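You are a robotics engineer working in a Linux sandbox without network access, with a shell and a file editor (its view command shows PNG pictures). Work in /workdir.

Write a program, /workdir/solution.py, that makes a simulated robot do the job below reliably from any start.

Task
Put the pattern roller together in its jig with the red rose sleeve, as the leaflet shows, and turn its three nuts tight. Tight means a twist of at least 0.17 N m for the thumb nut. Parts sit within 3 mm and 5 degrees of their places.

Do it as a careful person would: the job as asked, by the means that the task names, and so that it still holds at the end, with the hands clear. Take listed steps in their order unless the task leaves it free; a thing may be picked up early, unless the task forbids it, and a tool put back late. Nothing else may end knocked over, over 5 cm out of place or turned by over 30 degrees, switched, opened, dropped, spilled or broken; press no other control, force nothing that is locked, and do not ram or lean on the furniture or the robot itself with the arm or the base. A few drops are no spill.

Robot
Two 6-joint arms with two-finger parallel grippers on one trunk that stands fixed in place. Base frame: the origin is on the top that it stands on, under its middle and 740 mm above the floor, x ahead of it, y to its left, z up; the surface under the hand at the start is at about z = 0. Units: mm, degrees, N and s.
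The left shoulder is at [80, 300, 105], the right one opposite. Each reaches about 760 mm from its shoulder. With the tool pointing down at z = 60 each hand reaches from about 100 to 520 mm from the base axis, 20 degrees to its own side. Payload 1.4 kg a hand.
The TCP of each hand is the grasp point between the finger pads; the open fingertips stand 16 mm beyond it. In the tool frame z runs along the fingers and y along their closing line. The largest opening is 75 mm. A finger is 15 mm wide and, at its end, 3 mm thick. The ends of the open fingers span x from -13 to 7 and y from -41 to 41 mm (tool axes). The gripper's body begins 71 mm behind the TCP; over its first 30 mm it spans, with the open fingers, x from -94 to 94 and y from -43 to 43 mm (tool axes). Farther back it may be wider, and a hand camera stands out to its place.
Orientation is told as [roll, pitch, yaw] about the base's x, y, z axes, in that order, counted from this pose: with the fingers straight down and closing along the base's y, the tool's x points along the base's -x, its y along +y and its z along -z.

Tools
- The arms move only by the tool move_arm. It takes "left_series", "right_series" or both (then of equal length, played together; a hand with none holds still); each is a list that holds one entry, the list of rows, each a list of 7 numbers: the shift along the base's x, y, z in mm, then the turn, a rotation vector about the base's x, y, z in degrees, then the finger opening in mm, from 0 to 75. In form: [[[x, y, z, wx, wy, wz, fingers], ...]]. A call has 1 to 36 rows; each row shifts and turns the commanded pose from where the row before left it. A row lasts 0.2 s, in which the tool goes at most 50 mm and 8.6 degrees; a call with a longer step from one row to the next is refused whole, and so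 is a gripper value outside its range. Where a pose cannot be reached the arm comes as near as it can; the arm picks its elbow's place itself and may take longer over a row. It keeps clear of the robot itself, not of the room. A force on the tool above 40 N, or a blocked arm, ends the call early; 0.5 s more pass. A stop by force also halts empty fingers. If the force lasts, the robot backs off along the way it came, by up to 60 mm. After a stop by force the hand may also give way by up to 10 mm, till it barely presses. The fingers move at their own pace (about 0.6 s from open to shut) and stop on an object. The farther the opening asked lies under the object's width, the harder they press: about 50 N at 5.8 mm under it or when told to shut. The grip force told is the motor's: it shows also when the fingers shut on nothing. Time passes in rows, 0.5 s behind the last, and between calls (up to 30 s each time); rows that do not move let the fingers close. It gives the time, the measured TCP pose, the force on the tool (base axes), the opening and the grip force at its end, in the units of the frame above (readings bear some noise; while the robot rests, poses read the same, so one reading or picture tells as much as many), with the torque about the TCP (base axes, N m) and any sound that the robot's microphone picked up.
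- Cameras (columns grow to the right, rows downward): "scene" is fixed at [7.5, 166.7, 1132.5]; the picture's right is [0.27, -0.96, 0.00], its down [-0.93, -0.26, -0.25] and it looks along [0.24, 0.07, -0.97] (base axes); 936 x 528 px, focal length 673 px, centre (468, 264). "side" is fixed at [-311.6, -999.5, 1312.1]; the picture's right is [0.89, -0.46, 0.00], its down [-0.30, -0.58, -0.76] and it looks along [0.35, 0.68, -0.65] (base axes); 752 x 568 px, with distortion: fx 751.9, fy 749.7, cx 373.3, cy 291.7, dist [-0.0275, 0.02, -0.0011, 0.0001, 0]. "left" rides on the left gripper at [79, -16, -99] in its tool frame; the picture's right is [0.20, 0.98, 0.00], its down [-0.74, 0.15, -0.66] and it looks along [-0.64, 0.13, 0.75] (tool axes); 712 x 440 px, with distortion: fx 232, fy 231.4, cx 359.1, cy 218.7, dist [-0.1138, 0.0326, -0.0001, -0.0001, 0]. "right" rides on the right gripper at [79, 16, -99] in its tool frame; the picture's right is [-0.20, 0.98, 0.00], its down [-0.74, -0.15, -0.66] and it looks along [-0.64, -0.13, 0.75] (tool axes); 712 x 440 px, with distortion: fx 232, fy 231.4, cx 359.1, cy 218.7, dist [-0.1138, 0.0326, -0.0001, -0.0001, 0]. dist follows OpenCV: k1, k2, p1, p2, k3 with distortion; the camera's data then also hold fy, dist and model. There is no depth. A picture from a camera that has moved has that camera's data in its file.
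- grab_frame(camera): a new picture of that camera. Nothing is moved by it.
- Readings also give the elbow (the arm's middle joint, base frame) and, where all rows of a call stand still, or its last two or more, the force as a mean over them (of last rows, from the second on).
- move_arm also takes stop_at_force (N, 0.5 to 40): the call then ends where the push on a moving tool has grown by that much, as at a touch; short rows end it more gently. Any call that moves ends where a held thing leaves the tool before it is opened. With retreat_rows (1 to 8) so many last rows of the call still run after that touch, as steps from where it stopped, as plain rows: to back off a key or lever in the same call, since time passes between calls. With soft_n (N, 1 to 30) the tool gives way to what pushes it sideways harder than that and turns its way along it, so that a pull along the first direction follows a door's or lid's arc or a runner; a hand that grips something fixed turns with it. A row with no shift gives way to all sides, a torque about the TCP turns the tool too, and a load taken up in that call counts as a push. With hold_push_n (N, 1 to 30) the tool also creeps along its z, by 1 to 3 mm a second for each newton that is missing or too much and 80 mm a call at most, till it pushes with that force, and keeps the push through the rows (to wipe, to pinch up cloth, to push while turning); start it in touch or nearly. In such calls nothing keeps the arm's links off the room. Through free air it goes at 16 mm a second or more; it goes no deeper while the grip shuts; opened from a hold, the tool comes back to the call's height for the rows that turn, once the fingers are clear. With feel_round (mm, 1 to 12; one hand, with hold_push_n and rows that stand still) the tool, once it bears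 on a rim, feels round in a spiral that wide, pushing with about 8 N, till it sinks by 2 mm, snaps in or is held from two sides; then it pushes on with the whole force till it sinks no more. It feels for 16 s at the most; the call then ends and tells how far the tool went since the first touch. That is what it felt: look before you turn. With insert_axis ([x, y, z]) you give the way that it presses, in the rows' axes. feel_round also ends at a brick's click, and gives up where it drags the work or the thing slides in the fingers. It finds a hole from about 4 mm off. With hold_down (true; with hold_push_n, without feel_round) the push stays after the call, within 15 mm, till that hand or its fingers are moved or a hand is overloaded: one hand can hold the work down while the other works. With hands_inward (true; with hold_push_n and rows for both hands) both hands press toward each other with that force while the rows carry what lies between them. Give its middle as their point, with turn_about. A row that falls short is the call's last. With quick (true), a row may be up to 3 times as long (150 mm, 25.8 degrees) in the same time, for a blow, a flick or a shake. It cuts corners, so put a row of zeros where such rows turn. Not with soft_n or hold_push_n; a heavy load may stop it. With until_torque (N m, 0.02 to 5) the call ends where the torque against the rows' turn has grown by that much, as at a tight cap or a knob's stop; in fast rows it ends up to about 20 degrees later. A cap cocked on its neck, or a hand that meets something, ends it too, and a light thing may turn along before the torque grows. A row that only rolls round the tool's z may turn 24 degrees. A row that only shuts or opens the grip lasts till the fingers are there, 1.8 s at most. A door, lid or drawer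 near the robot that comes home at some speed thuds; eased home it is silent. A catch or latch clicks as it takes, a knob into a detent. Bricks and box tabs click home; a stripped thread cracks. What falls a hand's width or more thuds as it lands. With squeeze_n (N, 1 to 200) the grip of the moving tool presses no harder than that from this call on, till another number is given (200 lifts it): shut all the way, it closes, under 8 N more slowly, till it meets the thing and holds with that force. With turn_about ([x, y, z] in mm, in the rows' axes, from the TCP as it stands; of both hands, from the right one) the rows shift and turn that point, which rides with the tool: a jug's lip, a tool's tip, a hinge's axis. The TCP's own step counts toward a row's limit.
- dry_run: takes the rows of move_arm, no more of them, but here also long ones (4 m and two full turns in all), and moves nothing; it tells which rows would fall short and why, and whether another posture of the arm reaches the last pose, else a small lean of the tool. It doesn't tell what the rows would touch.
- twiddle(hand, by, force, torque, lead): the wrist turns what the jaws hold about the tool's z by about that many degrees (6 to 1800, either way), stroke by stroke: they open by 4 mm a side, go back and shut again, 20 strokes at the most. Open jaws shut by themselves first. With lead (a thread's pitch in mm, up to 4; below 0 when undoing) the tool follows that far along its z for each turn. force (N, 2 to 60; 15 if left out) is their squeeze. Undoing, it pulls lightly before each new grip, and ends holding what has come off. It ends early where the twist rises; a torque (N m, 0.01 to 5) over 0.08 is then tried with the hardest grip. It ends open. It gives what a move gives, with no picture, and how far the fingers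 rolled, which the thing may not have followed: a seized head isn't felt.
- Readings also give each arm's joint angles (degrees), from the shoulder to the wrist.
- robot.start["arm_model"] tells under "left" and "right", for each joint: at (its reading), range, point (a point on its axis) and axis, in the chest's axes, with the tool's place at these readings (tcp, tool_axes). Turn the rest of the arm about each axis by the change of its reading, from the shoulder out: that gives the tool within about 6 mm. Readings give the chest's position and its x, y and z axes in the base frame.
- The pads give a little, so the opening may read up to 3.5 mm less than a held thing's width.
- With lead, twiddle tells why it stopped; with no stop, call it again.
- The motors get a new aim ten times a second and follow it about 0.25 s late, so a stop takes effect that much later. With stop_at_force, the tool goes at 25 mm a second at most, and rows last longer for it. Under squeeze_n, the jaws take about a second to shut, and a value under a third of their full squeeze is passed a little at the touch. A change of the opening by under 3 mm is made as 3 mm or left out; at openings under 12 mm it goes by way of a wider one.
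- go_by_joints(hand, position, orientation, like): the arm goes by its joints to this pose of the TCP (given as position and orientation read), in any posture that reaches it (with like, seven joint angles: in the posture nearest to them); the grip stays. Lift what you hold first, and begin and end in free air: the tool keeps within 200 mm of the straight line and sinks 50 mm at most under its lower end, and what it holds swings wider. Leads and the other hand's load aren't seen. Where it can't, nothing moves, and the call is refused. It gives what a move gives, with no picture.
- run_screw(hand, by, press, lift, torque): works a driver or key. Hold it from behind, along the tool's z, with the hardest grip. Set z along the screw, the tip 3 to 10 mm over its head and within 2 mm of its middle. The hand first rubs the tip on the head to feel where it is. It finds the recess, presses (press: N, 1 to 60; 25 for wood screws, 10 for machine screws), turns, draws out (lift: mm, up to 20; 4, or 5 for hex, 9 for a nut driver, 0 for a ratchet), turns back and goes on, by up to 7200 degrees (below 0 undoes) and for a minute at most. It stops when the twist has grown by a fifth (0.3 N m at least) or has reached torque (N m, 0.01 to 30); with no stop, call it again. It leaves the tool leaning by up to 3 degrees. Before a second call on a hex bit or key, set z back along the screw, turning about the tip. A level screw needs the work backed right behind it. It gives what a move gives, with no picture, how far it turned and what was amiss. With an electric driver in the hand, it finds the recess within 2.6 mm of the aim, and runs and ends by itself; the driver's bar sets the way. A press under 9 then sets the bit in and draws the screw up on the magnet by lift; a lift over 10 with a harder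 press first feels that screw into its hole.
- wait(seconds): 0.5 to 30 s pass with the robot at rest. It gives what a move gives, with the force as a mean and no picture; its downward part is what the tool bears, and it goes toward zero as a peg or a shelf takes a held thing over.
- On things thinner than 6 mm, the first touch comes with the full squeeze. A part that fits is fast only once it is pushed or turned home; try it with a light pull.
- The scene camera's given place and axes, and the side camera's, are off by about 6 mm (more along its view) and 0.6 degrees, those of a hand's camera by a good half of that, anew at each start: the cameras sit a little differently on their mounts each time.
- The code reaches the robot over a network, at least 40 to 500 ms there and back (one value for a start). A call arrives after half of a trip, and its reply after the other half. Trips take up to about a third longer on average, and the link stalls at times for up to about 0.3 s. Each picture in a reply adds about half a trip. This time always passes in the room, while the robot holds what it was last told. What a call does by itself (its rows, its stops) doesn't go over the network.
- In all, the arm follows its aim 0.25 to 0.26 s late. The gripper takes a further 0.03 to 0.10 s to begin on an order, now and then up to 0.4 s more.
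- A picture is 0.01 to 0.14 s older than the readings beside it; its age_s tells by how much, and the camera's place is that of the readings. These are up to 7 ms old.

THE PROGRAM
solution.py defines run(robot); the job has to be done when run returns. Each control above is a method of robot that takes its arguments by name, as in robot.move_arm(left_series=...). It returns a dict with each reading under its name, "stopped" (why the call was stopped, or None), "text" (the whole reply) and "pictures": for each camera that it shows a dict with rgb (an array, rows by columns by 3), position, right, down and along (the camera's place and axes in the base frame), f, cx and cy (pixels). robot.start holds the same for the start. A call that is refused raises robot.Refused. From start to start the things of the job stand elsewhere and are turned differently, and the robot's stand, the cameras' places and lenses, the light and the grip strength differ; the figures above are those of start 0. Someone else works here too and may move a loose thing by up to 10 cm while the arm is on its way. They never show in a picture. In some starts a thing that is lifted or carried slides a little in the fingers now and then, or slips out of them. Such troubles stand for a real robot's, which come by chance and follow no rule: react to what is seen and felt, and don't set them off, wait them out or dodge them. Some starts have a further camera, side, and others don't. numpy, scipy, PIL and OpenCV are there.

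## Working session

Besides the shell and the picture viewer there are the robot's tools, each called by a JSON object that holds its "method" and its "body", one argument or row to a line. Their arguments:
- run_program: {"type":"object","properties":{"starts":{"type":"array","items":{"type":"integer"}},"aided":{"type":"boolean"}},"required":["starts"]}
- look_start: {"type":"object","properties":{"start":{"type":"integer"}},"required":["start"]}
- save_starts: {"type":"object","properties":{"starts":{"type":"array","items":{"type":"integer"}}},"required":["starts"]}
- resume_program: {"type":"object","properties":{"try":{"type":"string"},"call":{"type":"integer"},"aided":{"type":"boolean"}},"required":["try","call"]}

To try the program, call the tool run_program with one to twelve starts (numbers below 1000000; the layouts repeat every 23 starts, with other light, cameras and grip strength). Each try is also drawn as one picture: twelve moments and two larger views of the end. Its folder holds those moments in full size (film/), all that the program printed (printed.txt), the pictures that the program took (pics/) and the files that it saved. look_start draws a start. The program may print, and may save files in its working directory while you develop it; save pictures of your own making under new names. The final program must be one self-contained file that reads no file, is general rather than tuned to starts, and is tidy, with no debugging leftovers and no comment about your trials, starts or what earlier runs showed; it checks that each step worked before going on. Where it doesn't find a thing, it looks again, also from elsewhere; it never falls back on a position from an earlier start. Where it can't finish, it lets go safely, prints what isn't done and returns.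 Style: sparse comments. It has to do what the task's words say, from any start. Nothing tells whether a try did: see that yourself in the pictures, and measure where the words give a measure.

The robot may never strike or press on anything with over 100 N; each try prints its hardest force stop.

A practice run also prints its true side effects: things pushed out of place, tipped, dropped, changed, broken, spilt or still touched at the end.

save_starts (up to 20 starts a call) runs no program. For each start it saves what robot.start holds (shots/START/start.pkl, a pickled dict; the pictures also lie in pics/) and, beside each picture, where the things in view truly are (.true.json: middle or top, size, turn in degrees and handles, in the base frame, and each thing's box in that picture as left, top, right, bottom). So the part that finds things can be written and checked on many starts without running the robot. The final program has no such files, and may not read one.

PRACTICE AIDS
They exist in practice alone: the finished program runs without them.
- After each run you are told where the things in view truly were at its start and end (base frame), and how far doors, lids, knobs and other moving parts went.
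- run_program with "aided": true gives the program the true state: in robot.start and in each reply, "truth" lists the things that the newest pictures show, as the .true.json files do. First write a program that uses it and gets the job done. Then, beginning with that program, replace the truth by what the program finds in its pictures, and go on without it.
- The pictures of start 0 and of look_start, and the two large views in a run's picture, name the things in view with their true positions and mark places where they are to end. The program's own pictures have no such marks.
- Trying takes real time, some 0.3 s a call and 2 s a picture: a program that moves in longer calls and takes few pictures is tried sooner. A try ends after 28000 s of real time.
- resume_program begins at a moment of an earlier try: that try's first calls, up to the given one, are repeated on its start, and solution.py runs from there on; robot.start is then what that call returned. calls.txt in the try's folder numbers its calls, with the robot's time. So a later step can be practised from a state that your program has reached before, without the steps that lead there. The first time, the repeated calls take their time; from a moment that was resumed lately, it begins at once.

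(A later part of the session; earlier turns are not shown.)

```bash
cd /workdir; wc -l src/*.py; cat dev/mk.sh; cat dev/w0.py; cat dev/sub.py
```

```text
  224 src/a_geo.py
  156 src/b_things.py
   91 src/c_plan.py
  265 src/d_see.py
  210 src/e_find.py
  124 src/f_arm.py
  104 src/f_scout.py
  284 src/g_hand.py
   83 src/g_wind.py
  204 src/h_job.py
 1745 total
cd /workdir; cat src/*.py dev/proxy.py "$@" > solution.py; python3 -c "import ast;ast.parse(open('/workdir/solution.py').read())"
KINDS = {k.name: k for k in (CORE, SLEEVE, SPARE, FOAM, HANDLE, NUT, PLATE)}
_look = Arm.look
def look(a):
    v = _look(a); LOG[-1].update(camera=v.camera, tool=a.pose, width=a.width, tag='look', q=a.q)
    if JOB and JOB[0].held: LOG[-1].update(held=JOB[0].held.kind.name, hold=JOB[0].hold)
    if JOB: LOG[-1].update(things=[(t.kind.name, t.pose.copy(), t.mounted) for t in JOB[0].things])
    return v
Arm.look = look
JOB = []; JIG = [np.zeros(3)]
def true(s, thing=None):
    name = thing.kind.name if thing else NUT.name; at = thing.middle if thing else s.centre
    r = [(np.array(t['centre']) - JIG[0], t['yaw'], t['tilt']) for t in s.arm.robot.truth or [] if t['name'] == name]
    return 'T{} {:.0f} {:.0f}'.format(*min(r, key=lambda t: norm(t[0] - at))) if r else ''
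Handler.true = Winder.true = true
def mark(s):
    n = s.arm.robot.n
    pickle.dump(dict(frame=s.model.given_frame, x=s.model.x, things=[(t.kind.name, t.pose, t.mounted) for t in s.things], opening=s.arm.opening,
                     offset=s.arm.camera_offset, undone=s.undone, jig=JIG[0], lookouts=s.lookouts, lens=s.lens.__dict__), open(f'mark{n}.pkl', 'wb'))
    say('MARK', n, len(s.undone), 't', s.arm.reply['time'], 'real', round(time.time() - T0), 'cpu', round(time.process_time()))
Job.mark = mark
_init = Job.__init__
def init(s, robot): _init(s, robot); JOB.append(s)
Job.__init__ = init
_run = run
def run(robot):
    watchdog(LIMIT); robot = Proxy(robot)
    for t in robot.start.get('truth') or []:
        if t['name'] == 'roller frame': JIG[0] = np.array(t['centre'][:2] + [0.])
    try: _run(robot)
    except BaseException:
        import traceback; say(traceback.format_exc()[-900:])
    say('END', JOB[0].undone, JOB[0].arm.reply['time'], round(time.time() - T0))
    pickle.dump([o if o.get('tag') == 'look' else {k: v for k, v in o.items() if k != 'pictures'} for o in LOG], open('log.pkl', 'wb')); pickle.dump({}, open('state.pkl', 'wb'))
LIMIT = 2300
def sub(f,a,b):
    f='/workdir/src/'+f; s=open(f).read(); assert s.count(a)==1,(f,a,s.count(a)); open(f,'w').write(s.replace(a,b))
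```

```bash
cd /workdir; cat src/a_geo.py src/b_things.py
```

```text
"""Puts the pattern roller together in its jig, with the left arm.

Units are mm, degrees and N. Poses are 4 x 4 matrices in the jig's frame: its origin lies on
the table under the jig's middle, and its y runs along the row of rods, toward the sleeve.
"""
from dataclasses import dataclass
from functools import lru_cache
from itertools import product, takewhile

import cv2
import numpy as np
from scipy.sparse.csgraph import dijkstra
from scipy.spatial.transform import Rotation


class Trouble(Exception):
    """A step did not work."""


# ---------------------------------------------------------------- geometry

UP = np.array([0., 0., 1.])
DOWN = np.diag([-1., 1., -1.])


def sin(angle):
    return np.sin(np.radians(angle))


def cos(angle):
    return np.cos(np.radians(angle))


def bearing(v):
    return np.degrees(np.arctan2(v[1], v[0]))


def wrap(angle):
    return (angle + 180) % 360 - 180


def norm(v):
    return np.linalg.norm(v, axis=-1)


def unit(v):
    return v / np.maximum(norm(v), 1e-9)[..., None]


def rot(axis, angle):
    c, s = cos(angle), sin(angle)
    if axis == "x":
        return np.array([[1, 0, 0], [0, c, -s], [0, s, c]])
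    if axis == "y":
        return np.array([[c, 0, s], [0, 1, 0], [-s, 0, c]])
    return np.array([[c, -s, 0], [s, c, 0], [0, 0, 1]])


def pose(rotation, position=(0, 0, 0)):
    T = np.eye(4)
    T[:3, :3], T[:3, 3] = rotation, position
    return T


def shift(x=0., y=0., z=0.):
    return pose(np.eye(3), (x, y, z))


def spin(angle):
    return pose(rot("z", angle))


def inverse(T):
    return pose(T[:3, :3].T, -T[:3, :3].T @ T[:3, 3])


def apply(T, points):
    return np.asarray(points, float) @ T[:3, :3].T + T[:3, 3]


def nudge(x):
    """The pose given by a shift and a rotation vector."""
    return pose(cv2.Rodrigues(np.radians(x[3:6]))[0], x[:3])


def about(pivot, turn):
    """The turn by a rotation vector about a point."""
    return nudge(np.r_[pivot, turn]) @ shift(*-pivot)


def step(a, b):
    """The shift and the rotation vector that take pose a to pose b."""
    turn = Rotation.from_matrix(b[:3, :3] @ a[:3, :3].T).as_rotvec(degrees=True)
    return np.r_[b[:3, 3] - a[:3, 3], turn]


def stepped(T, x):
    return pose(nudge(x)[:3, :3] @ T[:3, :3], T[:3, 3] + x[:3])


def tool_pose(position, heading, tilt):
    """Fingers down, closing across the heading, their tips swung toward it by the tilt."""
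    return pose(rot("z", heading) @ rot("y", -tilt) @ DOWN, position)


def raised(T, height):
    return shift(z=height) @ T


def lean(T):
    return np.degrees(np.arccos(np.clip(T[2, 2], -1, 1)))


def jacobian(function, x):
    at = function(x)
    return at, np.stack([(function(x + d) - at) / .01 for d in .01 * np.eye(len(x))], 1)


# ---------------------------------------------------------------- the arm's kinematics

SHOULDER = np.array([60., 300., 105.])
WRIST_TO_TCP = np.array([-44., 0., -166.25])
MOUNT = pose(rot("z", 78.31) @ rot("x", -41.05), [79, -16.35, -99.55])
LOWEST = np.array([-148., -88., 2., -88., 2., -118.])
HIGHEST = np.array([173., 118., 175., 88., 178., 118.])
SWAY = np.array([1.5, 1., 1., 1., 1., .4])


def chain(q):
    """The tool's pose and the places of shoulder, elbow and wrist joints, in the robot's frame."""
    R, places = rot("z", -q[0]), [SHOULDER]
    for angle, link in ((0, (20, 0, 0)), (q[1], (0, 0, 264)), (q[2] - 90, (245, 0, 60)),
                        (q[3] - 90, (0, 0, -74))):
        R = R @ rot("y", angle)
        places.append(places[-1] + R @ link)
    R = R @ rot("x", q[4] - 90) @ rot("z", q[5])
    return pose(R @ DOWN, places[-1] + R @ WRIST_TO_TCP), np.array(places[1:])


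def solve_chain(T):
    R = T[:3, :3] @ DOWN
    wrist = T[:3, 3] - R @ WRIST_TO_TCP - SHOULDER
    hand = rot("z", -bearing(wrist)) @ R
    pitch = bearing([hand[2, 2], hand[0, 2]])
    out, up = norm(wrist[:2]) - 20 + 74 * sin(pitch), wrist[2] + 74 * cos(pitch)
    forearm = np.hypot(245, 60)
    bend = (out ** 2 + up ** 2 - 264 ** 2 - forearm ** 2) / (2 * 264 * forearm)
    if abs(bend) > .98:
        return None
    bend = np.degrees(np.arccos(bend))
    q2 = bearing([up, out]) - bearing([264 + forearm * cos(bend), forearm * sin(bend)])
    q3 = bend + bearing([245, 60])
    q5 = np.degrees(np.arccos(np.clip(hand[1, 2], -1, 1)))
    return np.array([-bearing(wrist), q2, q3, pitch + 180 - q2 - q3, q5,
                     bearing([hand[1, 1], hand[1, 0]])])


def leeway(q):
    return -np.inf if q is None else min((q - LOWEST).min(), (HIGHEST - q).min())


class ArmModel:
    """Where the hand truly is at given joint readings, learnt from sightings of the jig."""

    # Joint offsets, camera mount, the robot's place, sag of the joints that bear weight.
    PRIOR = np.array([4.] * 6 + [3.] * 3 + [.5] * 3 + [20.] * 3 + [1.5] * 3 + [.7] * 4)

    def __init__(self, robot_frame):
        self.given_frame = robot_frame
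        self.sightings = []
        self.set(np.zeros(len(self.PRIOR)))

    def set(self, x):
        self.x = x
        self.mount = MOUNT @ nudge(x[6:12])
        self.frame = self.given_frame @ shift(*SHOULDER) @ nudge(x[12:18]) @ shift(*-SHOULDER)
        self.shoulder = apply(self.frame, SHOULDER)

    def error(self, q):
        levers = sin([q[1], q[1] + q[2], q[1:4].sum() - 180, q[4] - 90])
        return self.x[:6] + np.r_[0, self.x[18:] * levers, 0]

    def links(self, q):
        T, places = chain(q + self.error(q))
        return self.frame @ T, apply(self.frame, places)

    def tool(self, q):
        return self.links(q)[0]

    def joints(self, T):
        q = solve_chain(inverse(self.frame) @ T)
        return None if q is None else q - self.error(q - self.error(q))

    def within_reach(self, T, pivot):
        """The least turn about the pivot that swings the fingers out till the wrist can take pose T."""
        axis = np.cross(unit((pivot - self.shoulder) * [1, 1, 0]), UP)
        for angle in np.arange(0, 30, .5):
            q = self.joints(about(pivot, angle * axis) @ T)
            if q is not None and q[3] < HIGHEST[3] - 1.5:
                break
        return about(pivot, angle * axis)

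    def learn(self, q, camera, information):
        """Adds a sighting: the camera's pose, and how well nudges of the jig were seen from it."""
        loose = np.diag(np.square([.2, .2, .2, .06, .06, .06]))
        weight = np.linalg.cholesky(np.linalg.inv(np.linalg.inv(information) + loose)).T
        self.sightings.append((q, camera, weight))

        def misses(x):
            self.set(x)
            return np.concatenate([w @ step(np.eye(4), self.tool(q) @ self.mount @ inverse(c))
                                   for q, c, w in self.sightings])

        x, prior = self.x, np.diag(self.PRIOR ** -2)
        for _ in range(3):
            miss, J = jacobian(misses, x)
            trust = np.repeat(1 / (1 + (norm(miss.reshape(-1, 6)) / 8) ** 2), 6)
            if len(self.sightings) < 5:
                trust[:] = 1
            x = x - np.linalg.solve(J.T @ (J * trust[:, None]) + prior,
                                    J.T @ (trust * miss) + prior @ x)
        self.set(x)


# ---------------------------------------------------------------- the things of the job

RODS = (67., 16., -67.)
BOARD, BED, SHOULDERS, PLATE_TOP, TIPS = 15.4, 17., 119., 127., 139.
BOARD_SIZE, PLATE_SIZE = (49.7, 114.5), (18., 85., 8.)
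HOLE, REST_HEIGHT, FLANGE, PITCH = 3.5, 14., 4., 1.
LEAFLET_FOOT, LEAFLET_LEAN, WALL = 172., 33., 395.


@dataclass(frozen=True, eq=False)
class Kind:
    """Hue is red over green and blue over green, as logarithms. A profile gives radii from foot to top."""
    name: str
    height: float
    width: float
    hue: tuple
    profile: tuple = ()
    bore: float = 0.
    reversible: bool = False
    squeeze: float = 200.


CORE = Kind("wooden core", 100, 32, (.21, -.37), ((21.5, 0), (22, 4), (15.8, 4), (15.8, 98), (15, 100)), 5.5)
SLEEVE = Kind("rose sleeve", 95, 52, (.75, -.15), ((24.7, 0), (25.4, 2), (25.4, 93), (24.7, 95)), 16.4, True, 8)
SPARE = Kind("ribbed sleeve", 95, 52, (-.26, .23), SLEEVE.profile, SLEEVE.bore)
FOAM = Kind("foam roller", 100, 48, (.22, -.8), ((23.2, 0), (23.9, 1.5), (23.9, 98.5), (23.2, 100)), 5.5, True, 8)
HANDLE = Kind("wooden handle", 102, 29, (.46, -.46),
              ((12, 0), (11.9, 13), (14.5, 40), (14.5, 62), (11.9, 89), (12, 102)), 5.6, True)
NUT = Kind("thumb nut", 14, 24, (.25, -.85), ((7.8, 0), (7.8, 4.5), (11.8, 4.5), (11.8, 14)), 3.3)
PLATE = Kind("side plate", 8, 36, (-.45, -.2))
KIT = (SLEEVE, SPARE, FOAM, CORE, HANDLE, PLATE, NUT, NUT, NUT)


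@dataclass(eq=False)
class Thing:
    """The pose's origin is the middle of the foot, its z the part's axis."""
    kind: Kind
    pose: np.ndarray
    mounted: bool = False
    parked: bool = False

    @property
    def middle(self):
        return apply(self.pose, [0, 0, self.kind.height / 2])

    @property
    def points(self):
        return apply(self.pose, surface(self.kind))

    def solids(self):
        if self.kind is PLATE:
            return [solid(self.pose, PLATE_SIZE[:2], 0, self.kind.height)]
        flange = [solid(self.pose, (22,), 0, FLANGE)] if self.kind is CORE else []
        return [solid(self.pose, (self.kind.width / 2,), 0, self.kind.height)] + flange


def resting(kind, tip=0.):
    """The pose of a part that rests on the table, tipped by this angle, its middle over the origin."""
    T = pose(rot("y", tip + (3.8 if tip == 90 and kind is CORE else 0))) @ shift(z=-kind.height / 2)
    return shift(z=-apply(T, surface(kind))[:, 2].min()) @ T


def settled(kind, T, tip):
    """The pose in which a part comes to rest that is let go near the table, about this far tipped."""
    x, y, _ = apply(T, [0, 0, kind.height / 2])
    return shift(x, y) @ spin(bearing(T[:, 2 if tip else 0])) @ resting(kind, tip)


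def solid(T, half, low, high):
    """A box, or a cylinder if only a radius is given."""
    return inverse(T @ shift(z=(low + high) / 2)), (half[0], half[-1], (high - low) / 2), len(half) == 1


def distances(solids, points):
    """How far each point is from the nearest of the solids."""
    frames, half, rounded = solids
    local = np.abs(frames[:, :3, :3] @ points.T + frames[:, :3, 3:])
    local[rounded, 0] = np.hypot(local[rounded, 0], local[rounded, 1])
    local[rounded, 1] = -np.inf
    beyond = local - half[:, :, None]
    return (np.sqrt((np.maximum(beyond, 0) ** 2).sum(1)) + np.minimum(beyond.max(1), 0)).min(0)


def packed(solids):
    return [np.array(column) for column in zip(*solids)]


# The jig and its rods, the wall and its sill, and the trim laid out for another job.
FURNITURE = ([solid(np.eye(4), BOARD_SIZE, 0, BOARD), solid(np.eye(4), PLATE_SIZE[:2], 0, BED)]
             + [solid(shift(y=y), (r,), BED, top) for y in RODS for r, top in ((5, SHOULDERS), (3, TIPS))]
             + [solid(shift(y=WALL + 100), (2000, 100), 0, 2000), solid(shift(-420, WALL), (198, 55), 0, 30),
                solid(shift(92, -384), (50, 100), 0, 20), solid(shift(-50, -397), (54, 100), 0, 16)])


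def leaflet(things):
    """The leaflet leans back from its foot, which lies behind all the parts."""
    T = pose(rot("y", LEAFLET_LEAN), (LEAFLET_FOOT, 0, 0))
    back = max([0, *(apply(inverse(T), thing.points)[:, 0].max() for thing in things)])
    return solid(T @ shift(x=100 + back), (100, 1000), -20, 330)


def robot_solids(frame):
    """The robot's mast, the foot of its left arm, and its right arm."""
    return [solid(frame, (60,), 0, 1200), solid(frame @ shift(*SHOULDER[:2]), (40,), 0, 60),
            solid(frame @ shift(400, -300), (400, 130), 0, 500)]


# Spheres round the hand, margin included, that the robot keeps off its own foot and upper arm.
GUARD = np.array([(x, side * y, z, radius) for side in (1, -1) for x, y, z, radius in (
    (1, 38, 10, 40), (1, 49, -34, 43), (-4, 53, -62, 46), (-88, 67, -57, 32), (-42, 18, -57, 80))]
    + [(87, -18, -105, 48), (74, -15, -116, 50), (95, -61, -57, 4), (-31, 5, -126, 53)], float)


def own_gap(q):
    """About how much farther the robot lets its hand come toward its own body."""
    turret = pose(rot("z", -q[0]), SHOULDER)
    upper = turret @ pose(rot("y", q[1]), (20, 0, 0))
    body = [solid(shift(*SHOULDER[:2]), (9, 77), -41, 41), solid(turret @ shift(-10), (24, 21), -28, 1),
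            solid(upper, (-1.5, 4.5), 0, 260), solid(upper @ shift(9), (2.5, 6), -13, 13)]
    return (distances(packed(body), apply(chain(q)[0], GUARD[:, :3])) - GUARD[:, 3]).min()


@lru_cache(maxsize=None)
def surface(kind):
    """Points all over a part."""
    if kind is PLATE:
        x, y, z = PLATE_SIZE
        return np.array(list(product((-x, 0, x), np.linspace(-y, y, 18), (0, z))))
    radii, heights = np.transpose(kind.profile)
    levels = np.linspace(0, kind.height, 2 + int(kind.height // 15))
    rims = list(kind.profile) + list(zip(np.interp(levels, heights, radii), levels)) + [(kind.bore, 0)]
    return np.array([(r * cos(a), r * sin(a), z) for r, z in rims for a in range(0, 360, 30)])


@lru_cache(maxsize=None)
def finger(opening, side):
    """Points all over one finger, in the tool's frame."""
    points = []
    for z, back, thickness in ((16, -8, 3), (9, -13, 5), (1, -19, 7), (-8, -26, 10), (-18, -34, 13),
                               (-28, -41, 16), (-37, -48, 19), (-48, -70, 22), (-58, -92, 28)):
        for x in np.linspace(back, 7, 2 + (7 - back) // (8 if z > -20 else 14)):
            points += [(x, side * opening / 2, z), (x, side * (opening / 2 + thickness), z)]
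    return np.array(points)


@lru_cache(maxsize=None)
def hand_spheres(opening):
    """Centres and radii that cover fingers, body, wrist motor and camera, in the tool's frame."""
    fingers = np.vstack([finger(opening, side) for side in (1, -1)])
    slides = product((-88, -65, -42, -19, 3), (-opening / 2 - 37, opening / 2 + 37), [-69], [6])
    body = product((-84, -63, -42, -21, 0), (-35, -12, 12, 35), [-83], [13])
    motor = product([-44], [0], (-115, -145, -175), [42])
    camera = [(79, -16, -99, 19), (68, -14, -120, 17), (45, -10, -130, 16), (20, -5, -125, 18)]
    return np.vstack([np.c_[fingers, np.zeros(len(fingers))], *slides, *body, *motor, *camera])
```

```bash
cd /workdir; cat src/c_plan.py
```

```text
# ---------------------------------------------------------------- free space

class Space:
    """Tells how near the arm, and what it holds, comes to anything else."""

    def __init__(self, model, solids, opening, load=np.zeros((0, 3)), floor=0.):
        self.model, self.floor = model, floor
        self.solids = packed(FURNITURE + robot_solids(model.frame) + solids)
        self.hand = hand_spheres(round(opening))
        self.spheres = np.vstack([self.hand, np.c_[load, np.zeros(len(load))]])

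    def lowest(self, T, spheres):
        return (apply(T, spheres[:, :3])[:, 2] - spheres[:, 3]).min()

    def clearance(self, q):
        if leeway(q) < 1:
            return -np.inf
        T, (shoulder, elbow, wrist, _) = self.model.links(q)
        height = self.lowest(T, self.hand) - self.floor
        if height < 0:
            return height
        points, radii = apply(T, self.spheres[:, :3]), self.spheres[:, 3]
        limb = np.vstack([np.linspace(elbow, wrist, 5), np.linspace(shoulder, elbow, 5)[2:]])
        gaps = distances(self.solids, np.vstack([points, limb])) - np.r_[radii, [42] * len(limb)]
        own = own_gap(q) + 7 if norm((T[:3, 3] - shoulder)[:2]) < 330 else np.inf
        apart = norm(points[len(self.hand):, None] - np.linspace(shoulder, elbow, 12)).min(initial=np.inf) - 40
        return min(gaps.min(), own, apart, height if self.floor else 3 * height)

    def along(self, poses, enough=-np.inf):
        """The least clearance at these tool poses; gives up once it is under enough."""
        least = np.inf
        for T in poses:
            least = min(least, self.clearance(self.model.joints(T)))
            if least <= enough:
                break
        return least

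    def route(self, start, goal, room=18.):
        """Joint vectors by which the arm gets from start to goal; over all loose things if it can."""
        weights = np.array([5., 5., 5., 4., 3.5, 1.8])
        ends = [(q, min(self.clearance(q), room) - 1) for q in (start, goal)]
        bases = [(T[:2, 3], self.lowest(T, self.spheres)) for T in map(self.model.tool, (start, goal))]

        def free(q):
            T = self.model.tool(q)
            height = min(cruise, *(low - 25 + 1.5 * norm(T[:2, 3] - place) for place, low in bases))
            need = min(room, *(gap + .12 * norm((q - end) * weights) for end, gap in ends))
            return self.lowest(T, self.spheres) > height and self.clearance(q) >= need

        def passable(a, b):
            count = 2 + int(norm((a - b) * weights) / 9)
            return all(free(a + (b - a) * k) for k in chance.permutation(np.linspace(0, 1, count)[1:-1]))

        chance = np.random.default_rng(0)
        nodes, verdicts = [start, goal], {}
        for cruise in (112, 112, 112, 10, 10, 10):
            verdicts = {leg: passed for leg, passed in verdicts.items() if passed or cruise > 10}
            nodes += [q for q in self.waypoints(start, goal, chance) if q is not None and free(q)]
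            lengths = norm((np.array(nodes)[:, None] - nodes) * weights) + 40
            for _ in range(400):
                for (i, j), passed in verdicts.items():
                    if not passed:
                        lengths[i, j] = lengths[j, i] = 0
                before, path = dijkstra(lengths, indices=0, return_predecessors=True)[1], [1]
                while path[0] > 0:
                    path.insert(0, before[path[0]])
                if path[0] < 0:
                    break
                for leg in zip(path, path[1:]):
                    if leg not in verdicts:
                        verdicts[leg] = passable(nodes[leg[0]], nodes[leg[1]])
                    if not verdicts[leg]:
                        break
                else:
                    return [nodes[i] for i in path[1:]]
        raise Trouble("no free way for the arm")

    def waypoints(self, start, goal, chance):
        for q in (start, goal):
            T = self.model.tool(q)
            out = unit((T[:3, 3] - self.model.shoulder) * [1, 1, 0])
            for rise in chance.uniform(10, 190, 8):
                swing = np.cross(out, UP) * chance.uniform(0, rise / 4)
                yield self.model.joints(stepped(T, np.r_[rise * UP + chance.normal(0, rise / 12, 3), swing]))
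            for _ in range(4):
                yield np.r_[q[0], chance.uniform([-25, 60, 72, 80], [15, 85, 86, 100]), q[5]]
        for _ in range(10):
            q = start + (goal - start) * chance.uniform(0, 1)
            yield np.r_[q[0], chance.uniform([-25, 55, 65, 70], [20, 95, 86, 110]), q[5] * chance.uniform(0, 1)]
```

```bash
cd /workdir; cat src/d_see.py
```

```text
# ---------------------------------------------------------------- pictures and outlines

GREEN, ANY, METAL, BRASS = range(4)


def given_pose(picture):
    u, _, v = np.linalg.svd(np.c_[picture["right"], picture["down"], picture["along"]])
    return pose(u @ v, picture["position"])


class View:
    """A picture, its lens, the camera's pose, and a mask of what the hand hides."""

    def __init__(self, picture, camera):
        self.image = picture["rgb"].astype(np.float32)
        self.size = np.array(self.image.shape[1::-1])
        self.focal = np.array([picture["f"], picture.get("fy", picture["f"])])
        self.centre = np.array([picture["cx"], picture["cy"]])
        self.distortion = np.array(picture.get("dist", np.zeros(5)), float)
        self.camera = camera
        self.hidden = np.zeros(self.image.shape[:2], np.uint8)

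    def project(self, points):
        """Pixels of points; those outside the lens's field land far off the picture."""
        local = (points - self.camera[:3, 3]) @ self.camera[:3, :3]
        x, y = np.moveaxis(local[..., :2] / np.maximum(local[..., 2:], 1), -1, 0)
        k1, k2, p1, p2, k3 = self.distortion
        r = np.minimum(x * x + y * y, 5)
        radial = 1 + r * (k1 + r * (k2 + r * k3))
        return np.stack([x * radial + 2 * p1 * x * y + p2 * (r + 2 * x * x),
                         y * radial + p1 * (r + 2 * y * y) + 2 * p2 * x * y], -1) * self.focal + self.centre

    def shows(self, pixels, hidden=None):
        inside = ((pixels > 3) & (pixels < self.size - 4)).all(-1)
        column, row = np.moveaxis(np.clip(pixels + .5, 0, self.size - 1).astype(int), -1, 0)
        return inside & ((self.hidden if hidden is None else hidden)[row, column] == 0)

    def quality(self, points):
        """From 0 to 1: how well the table at these points is seen, from near and from above."""
        sight = self.camera[:3, 3] - points
        distance = norm(sight)
        steep = np.clip((sight[..., 2] / distance - .4) / .4, 0, 1)
        return self.shows(self.project(points)) * steep * np.minimum(330 / distance, 1) ** 2

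    def cover(self, clouds, margin=2):
        """The hand's mask with the hulls of these point clouds added."""
        mask = np.zeros_like(self.hidden)
        for points in clouds:
            ahead = points[(points - self.camera[:3, 3]) @ self.camera[:3, 2] > 5]
            if len(ahead):
                pixels = np.clip(self.project(ahead), -3000, 3000).astype(np.int32)
                cv2.fillConvexPoly(mask, cv2.convexHull(pixels), 1)
        return self.hidden | cv2.dilate(mask, np.ones((2 * margin + 1,) * 2, np.uint8))

    def mask(self, thing, things):
        """What hides a thing: the hand, and all that stands in front of it."""
        eye = self.camera[:3, 3]
        return self.cover([other.points for other in things if other is not thing
                           and other.points[:, 2].max() > thing.middle[2]
                           and norm(other.middle - eye) < norm(thing.middle - eye)])

    def edges(self, outline, T, hidden=None):
        """The outline's samples in sight at pose T, their pixels, and outward normals there."""
        samples = outline(apply(inverse(T), self.camera[:3, 3]))
        points = apply(T, samples[:, :3])
        pixels = self.project(points)
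        along, out = (self.project(points + .2 * samples[:, k:k + 3] @ T[:3, :3].T) - pixels for k in (3, 6))
        normals = unit(along) @ [[0, 1], [-1, 0]]
        normals *= np.where((normals * out).sum(1) < 0, -1, 1)[:, None]
        seen = self.shows(pixels, hidden)
        return samples[seen], pixels[seen], normals[seen]


def sample(image, pixels):
    flat = pixels.reshape(-1, pixels.shape[-2] if pixels.ndim > 2 else 1, 2).astype(np.float32)
    values = np.concatenate([cv2.remap(image, flat[k:k + 30000], None, cv2.INTER_LINEAR,
                                       borderMode=cv2.BORDER_REPLICATE) for k in range(0, len(flat), 30000)])
    return values.reshape(pixels.shape[:-1] + image.shape[2:])


def contrast(inner, outer, sort):
    change = (inner - outer) / ((inner + outer).mean(-1, keepdims=True) / 2 + 20)
    yellow, beside = ((c[..., 1] - c[..., 2]) / (c[..., 1] + c[..., 2] + 30) for c in (inner, outer))
    return np.choose(sort.astype(int), [change[..., 1] - change[..., 0], .6 * norm(change), .8 * change[..., 2],
                                        .2 * norm(change) + 1.5 * (yellow - beside)])


def trace(image, pixels, normals, sorts, reach):
    """How far along each normal the nearest clear edge lies, and how clear it is."""
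    steps = np.arange(-reach - 1.5, reach + 1.6, .5)
    across, aside = pixels[:, None] + normals[:, None] * steps[:, None], (normals @ [[0, 1], [-1, 0]])[:, None]
    colours = sum(sample(image, across + k * aside) for k in (-1, 0, 1)) / 3
    inner, outer, steps = colours[:, :-4], colours[:, 4:], steps[3:-3]
    strength = contrast(inner, outer, sorts[:, None])
    slope = strength * ((inner + outer).mean(-1) / 2 + 20)
    left, here, right = slope[:, :-2], slope[:, 1:-1], slope[:, 2:]
    strength = np.maximum(strength[:, 1:-1], 0) * (here >= left) * (here > right)
    best = np.arange(len(pixels)), (np.sqrt(strength) * np.exp(-.5 * (steps / reach) ** 2)).argmax(1)
    between = .5 * (left - right)[best] / np.minimum((left - 2 * here + right)[best], -1e-6)
    return steps[best[1]] + .5 * np.clip(between, -.5, .5), strength[best]


@dataclass
class Fit:
    """Of the total of samples in sight, count lie on an edge."""
    pose: np.ndarray
    information: np.ndarray
    count: int = 0
    total: int = 0

    @property
    def share(self):
        return self.count / max(self.total, 1)


def fit(views, outline, place, spread, reaches=(8, 5, 3, 2, 2), masks=None):
    """Moves an outline, by the numbers that place turns into a pose, onto the pictures' edges."""
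    x, prior = np.zeros(len(spread)), np.diag(np.array(spread, float) ** -2)
    for reach in reaches:
        found, strengths, trust = [], [], []
        for view, hidden in zip(views, masks or [None] * len(views)):
            samples, pixels, normals = view.edges(outline, place(x), hidden)
            if len(samples):
                offsets, strength = trace(view.image, pixels, normals, samples[:, 9], reach)
                found.append((view, samples[:, :3], normals, (pixels * normals).sum(1) + offsets))
                strengths = np.r_[strengths, strength]
                trust = np.r_[trust, np.clip(strength / .2, 0, 1) ** 2 * samples[:, 10]]
        if len(trust) < 8:
            return Fit(place(x), prior)

        def misses(x):
            T = place(x)
            return np.concatenate([(view.project(apply(T, points)) * normals).sum(1) - goal
                                   for view, points, normals, goal in found])

        J = jacobian(misses, x)[1]
        for scale in reach / np.array([1, 2, 3.5, 3.5]):
            miss = misses(x)
            weight = trust / (1 + (miss / scale) ** 2) ** 2 / (reach / 2) ** 2
            information = J.T @ (J * weight[:, None]) + prior
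            x = x - np.linalg.solve(information, J.T @ (weight * miss) + prior @ x)
    met = (np.abs(misses(x)) < 1) & (strengths > .06)
    return Fit(place(x), information, int(met.sum()), len(met))


def edge(points, along, out, sort=ANY, weight=1.):
    """Outline samples: place, direction, the way out of the thing, sort of contrast, weight."""
    ones = np.ones((len(points), 1))
    return np.hstack([points, ones * along, ones * out, ones * [sort, weight]])


def segment(a, b, out, gap=3., **look):
    a, b = np.array(a, float), np.array(b, float)
    return edge(np.linspace(a, b, 3 + int(norm(b - a) / gap))[1:-1], unit(b - a), out, **look)


def ring(centre, radius, angles, outward=1, **look):
    out = np.c_[cos(angles), sin(angles), 0 * angles]
    return edge(centre + radius * out, np.cross(UP, out), outward * out, **look)


def flanks(foot, rims, eye, **look):
    """The two lines at which the eye grazes a cone between two rims."""
    (r0, z0), (r1, z1) = rims
    eye, slope = eye - foot, (r0 - r1) / (z1 - z0)
    graze = (r0 - slope * (eye[2] - z0)) / max(norm(eye[:2]), 1e-6)
    if abs(graze) > .9:
        return []
    angles = bearing(eye) + np.degrees(np.arccos(graze)) * np.array([1, -1])
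    return [segment(foot + r0 * out + z0 * UP, foot + r1 * out + z1 * UP, out, **look)
            for out in np.c_[cos(angles), sin(angles), [0, 0]]]


def slab(x, y, low, high, eye, **look):
    """The silhouette of a flat box seen from above."""
    sides = []
    for s in (1, -1):
        z = low if s * eye[0] > x else high
        sides.append(segment([s * x, -y, z], [s * x, y, z], [s, 0, 0], 3, **look))
        z = low if s * eye[1] > y else high
        sides.append(segment([-x, s * y, z], [x, s * y, z], [0, s, 0], 1.5, **look))
    return sides


def jig_outline(eye):
    """The board, the frame's base and its rods."""
    parts = slab(18.16, 85, 15.6, BED, eye, sort=GREEN) + slab(*BOARD_SIZE, BOARD, BOARD, eye, weight=.4)
    for foot in np.outer(RODS, [0, 1, 0]):
        parts += flanks(foot, ((3, 124), (3, 137)), eye, gap=1.5) + flanks(foot, ((5, 50), (5, 117)), eye, weight=.6)
        parts.append(ring(foot + 138.5 * UP, 3.06, bearing(foot - eye) + np.linspace(-52, 52, 5), sort=METAL))
    return np.vstack(parts)


def top_outline(eye):
    """The side plate on the frame, and where its green ends at the studs."""
    studs = []
    for foot in np.outer(RODS, [0, 1, 0]):
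        studs += flanks(foot, ((3, PLATE_TOP + 3), (3, TIPS - .5)), eye, gap=1., sort=GREEN)
        studs.append(ring(foot + 138.5 * UP, 3.06, bearing(foot - eye) + np.linspace(-70, 70, 11), sort=GREEN))
    studs = np.vstack(studs)
    studs[:, 6:9] *= -1
    return np.vstack(slab(*PLATE_SIZE[:2], SHOULDERS, PLATE_TOP, eye, sort=GREEN, weight=.5) + [studs])


def turned_outline(kind, eye):
    """Flanks, rims and bore of a turned part, as far as the part itself doesn't hide them."""
    foot, rims = np.zeros(3), kind.profile
    around = np.linspace(0, 360, int(12 + kind.width), endpoint=False)
    parts = [line for pair in zip(rims, rims[1:]) if pair[1][1] > pair[0][1] + 2
             for line in flanks(foot, pair, eye, gap=min(4, kind.height / 8))]
    ledges = [max(a, b) for a, b in zip(rims, rims[1:]) if a[1] == b[1]]
    parts += [ring(z * UP, radius, around) for radius, z in (rims[0], rims[-1], *ledges)]
    if not 0 < eye[2] < kind.height:
        parts.append(ring(kind.height * (eye[2] > 0) * UP, kind.bore, around[::2], -1))
    samples = np.vstack(parts)
    radii, heights = np.transpose(rims)

    def covered(ways):
        sight = samples[:, None, :3] + unit(eye - samples[:, None, :3]) * ways[:, None]
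        return (np.interp(sight[..., 2], heights, radii, left=0, right=0) - norm(sight[..., :2]) > .35).any(1)

    if kind is NUT:
        samples[~covered(-np.geomspace(1, 24, 8)) & (norm(samples[:, :2]) > 5), 9] = BRASS
    return samples[~covered(np.geomspace(2, 110, 12))]


def plate_outline(eye):
    x, y, z = PLATE_SIZE
    holes = [ring(np.array([0, rod, z]), HOLE, np.arange(0., 360, 30), -1, weight=.7) for rod in RODS]
    return np.vstack(slab(x, y, 0, z, eye, sort=GREEN) + holes)


def outline_of(kind):
    return plate_outline if kind is PLATE else lambda eye: turned_outline(kind, eye)


def likeliest(view, outline, poses, hidden=None):
    """Of some poses near the first, the one at which the outline lies on the clearest edges."""
    samples, _, normals = view.edges(outline, poses[0], hidden)
    if len(samples) < 8:
        return poses[0]
    poses, blurred = np.array(poses), cv2.GaussianBlur(view.image, (0, 0), 1.2)
    pixels = view.project(samples[:, :3] @ poses[:, :3, :3].transpose(0, 2, 1) + poses[:, None, :3, 3])
    strength = contrast(sample(blurred, pixels - 2 * normals), sample(blurred, pixels + 2 * normals), samples[:, 9])
    return poses[((np.clip(strength, -.3, .35) * view.shows(pixels, hidden)) @ samples[:, 10]).argmax()]


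def aim_at_jig(view, span):
    """Turns the view's camera, by up to span degrees, to where the jig's outline fits best."""
    samples, pixels, normals = view.edges(lambda eye: jig_outline(eye)[::3], np.eye(4))
    if len(samples) < 30:
        return
    blurred, eye = cv2.GaussianBlur(view.image, (0, 0), 1.5), view.camera[:3, 3]
    for reach, pitch in ((span, 1.), (1., .4)):
        angles = np.arange(-reach, reach + .01, pitch)
        rolls = np.linspace(-.6, .6, 3 + 2 * int(reach / 3)) * reach
        turns = Rotation.from_rotvec(np.array(list(product(angles, angles, rolls))) @ view.camera[:3, :3].T,
                                     degrees=True).as_matrix()
        pixels = view.project((samples[:, :3] - eye) @ turns + eye)
        strength = contrast(sample(blurred, pixels - 2.5 * normals), sample(blurred, pixels + 2.5 * normals),
                            samples[:, 9])
        score = (np.clip(strength, -.3, .4) * view.shows(pixels)) @ samples[:, 10]
        view.camera = pose(turns[score.argmax()] @ view.camera[:3, :3], eye)
```

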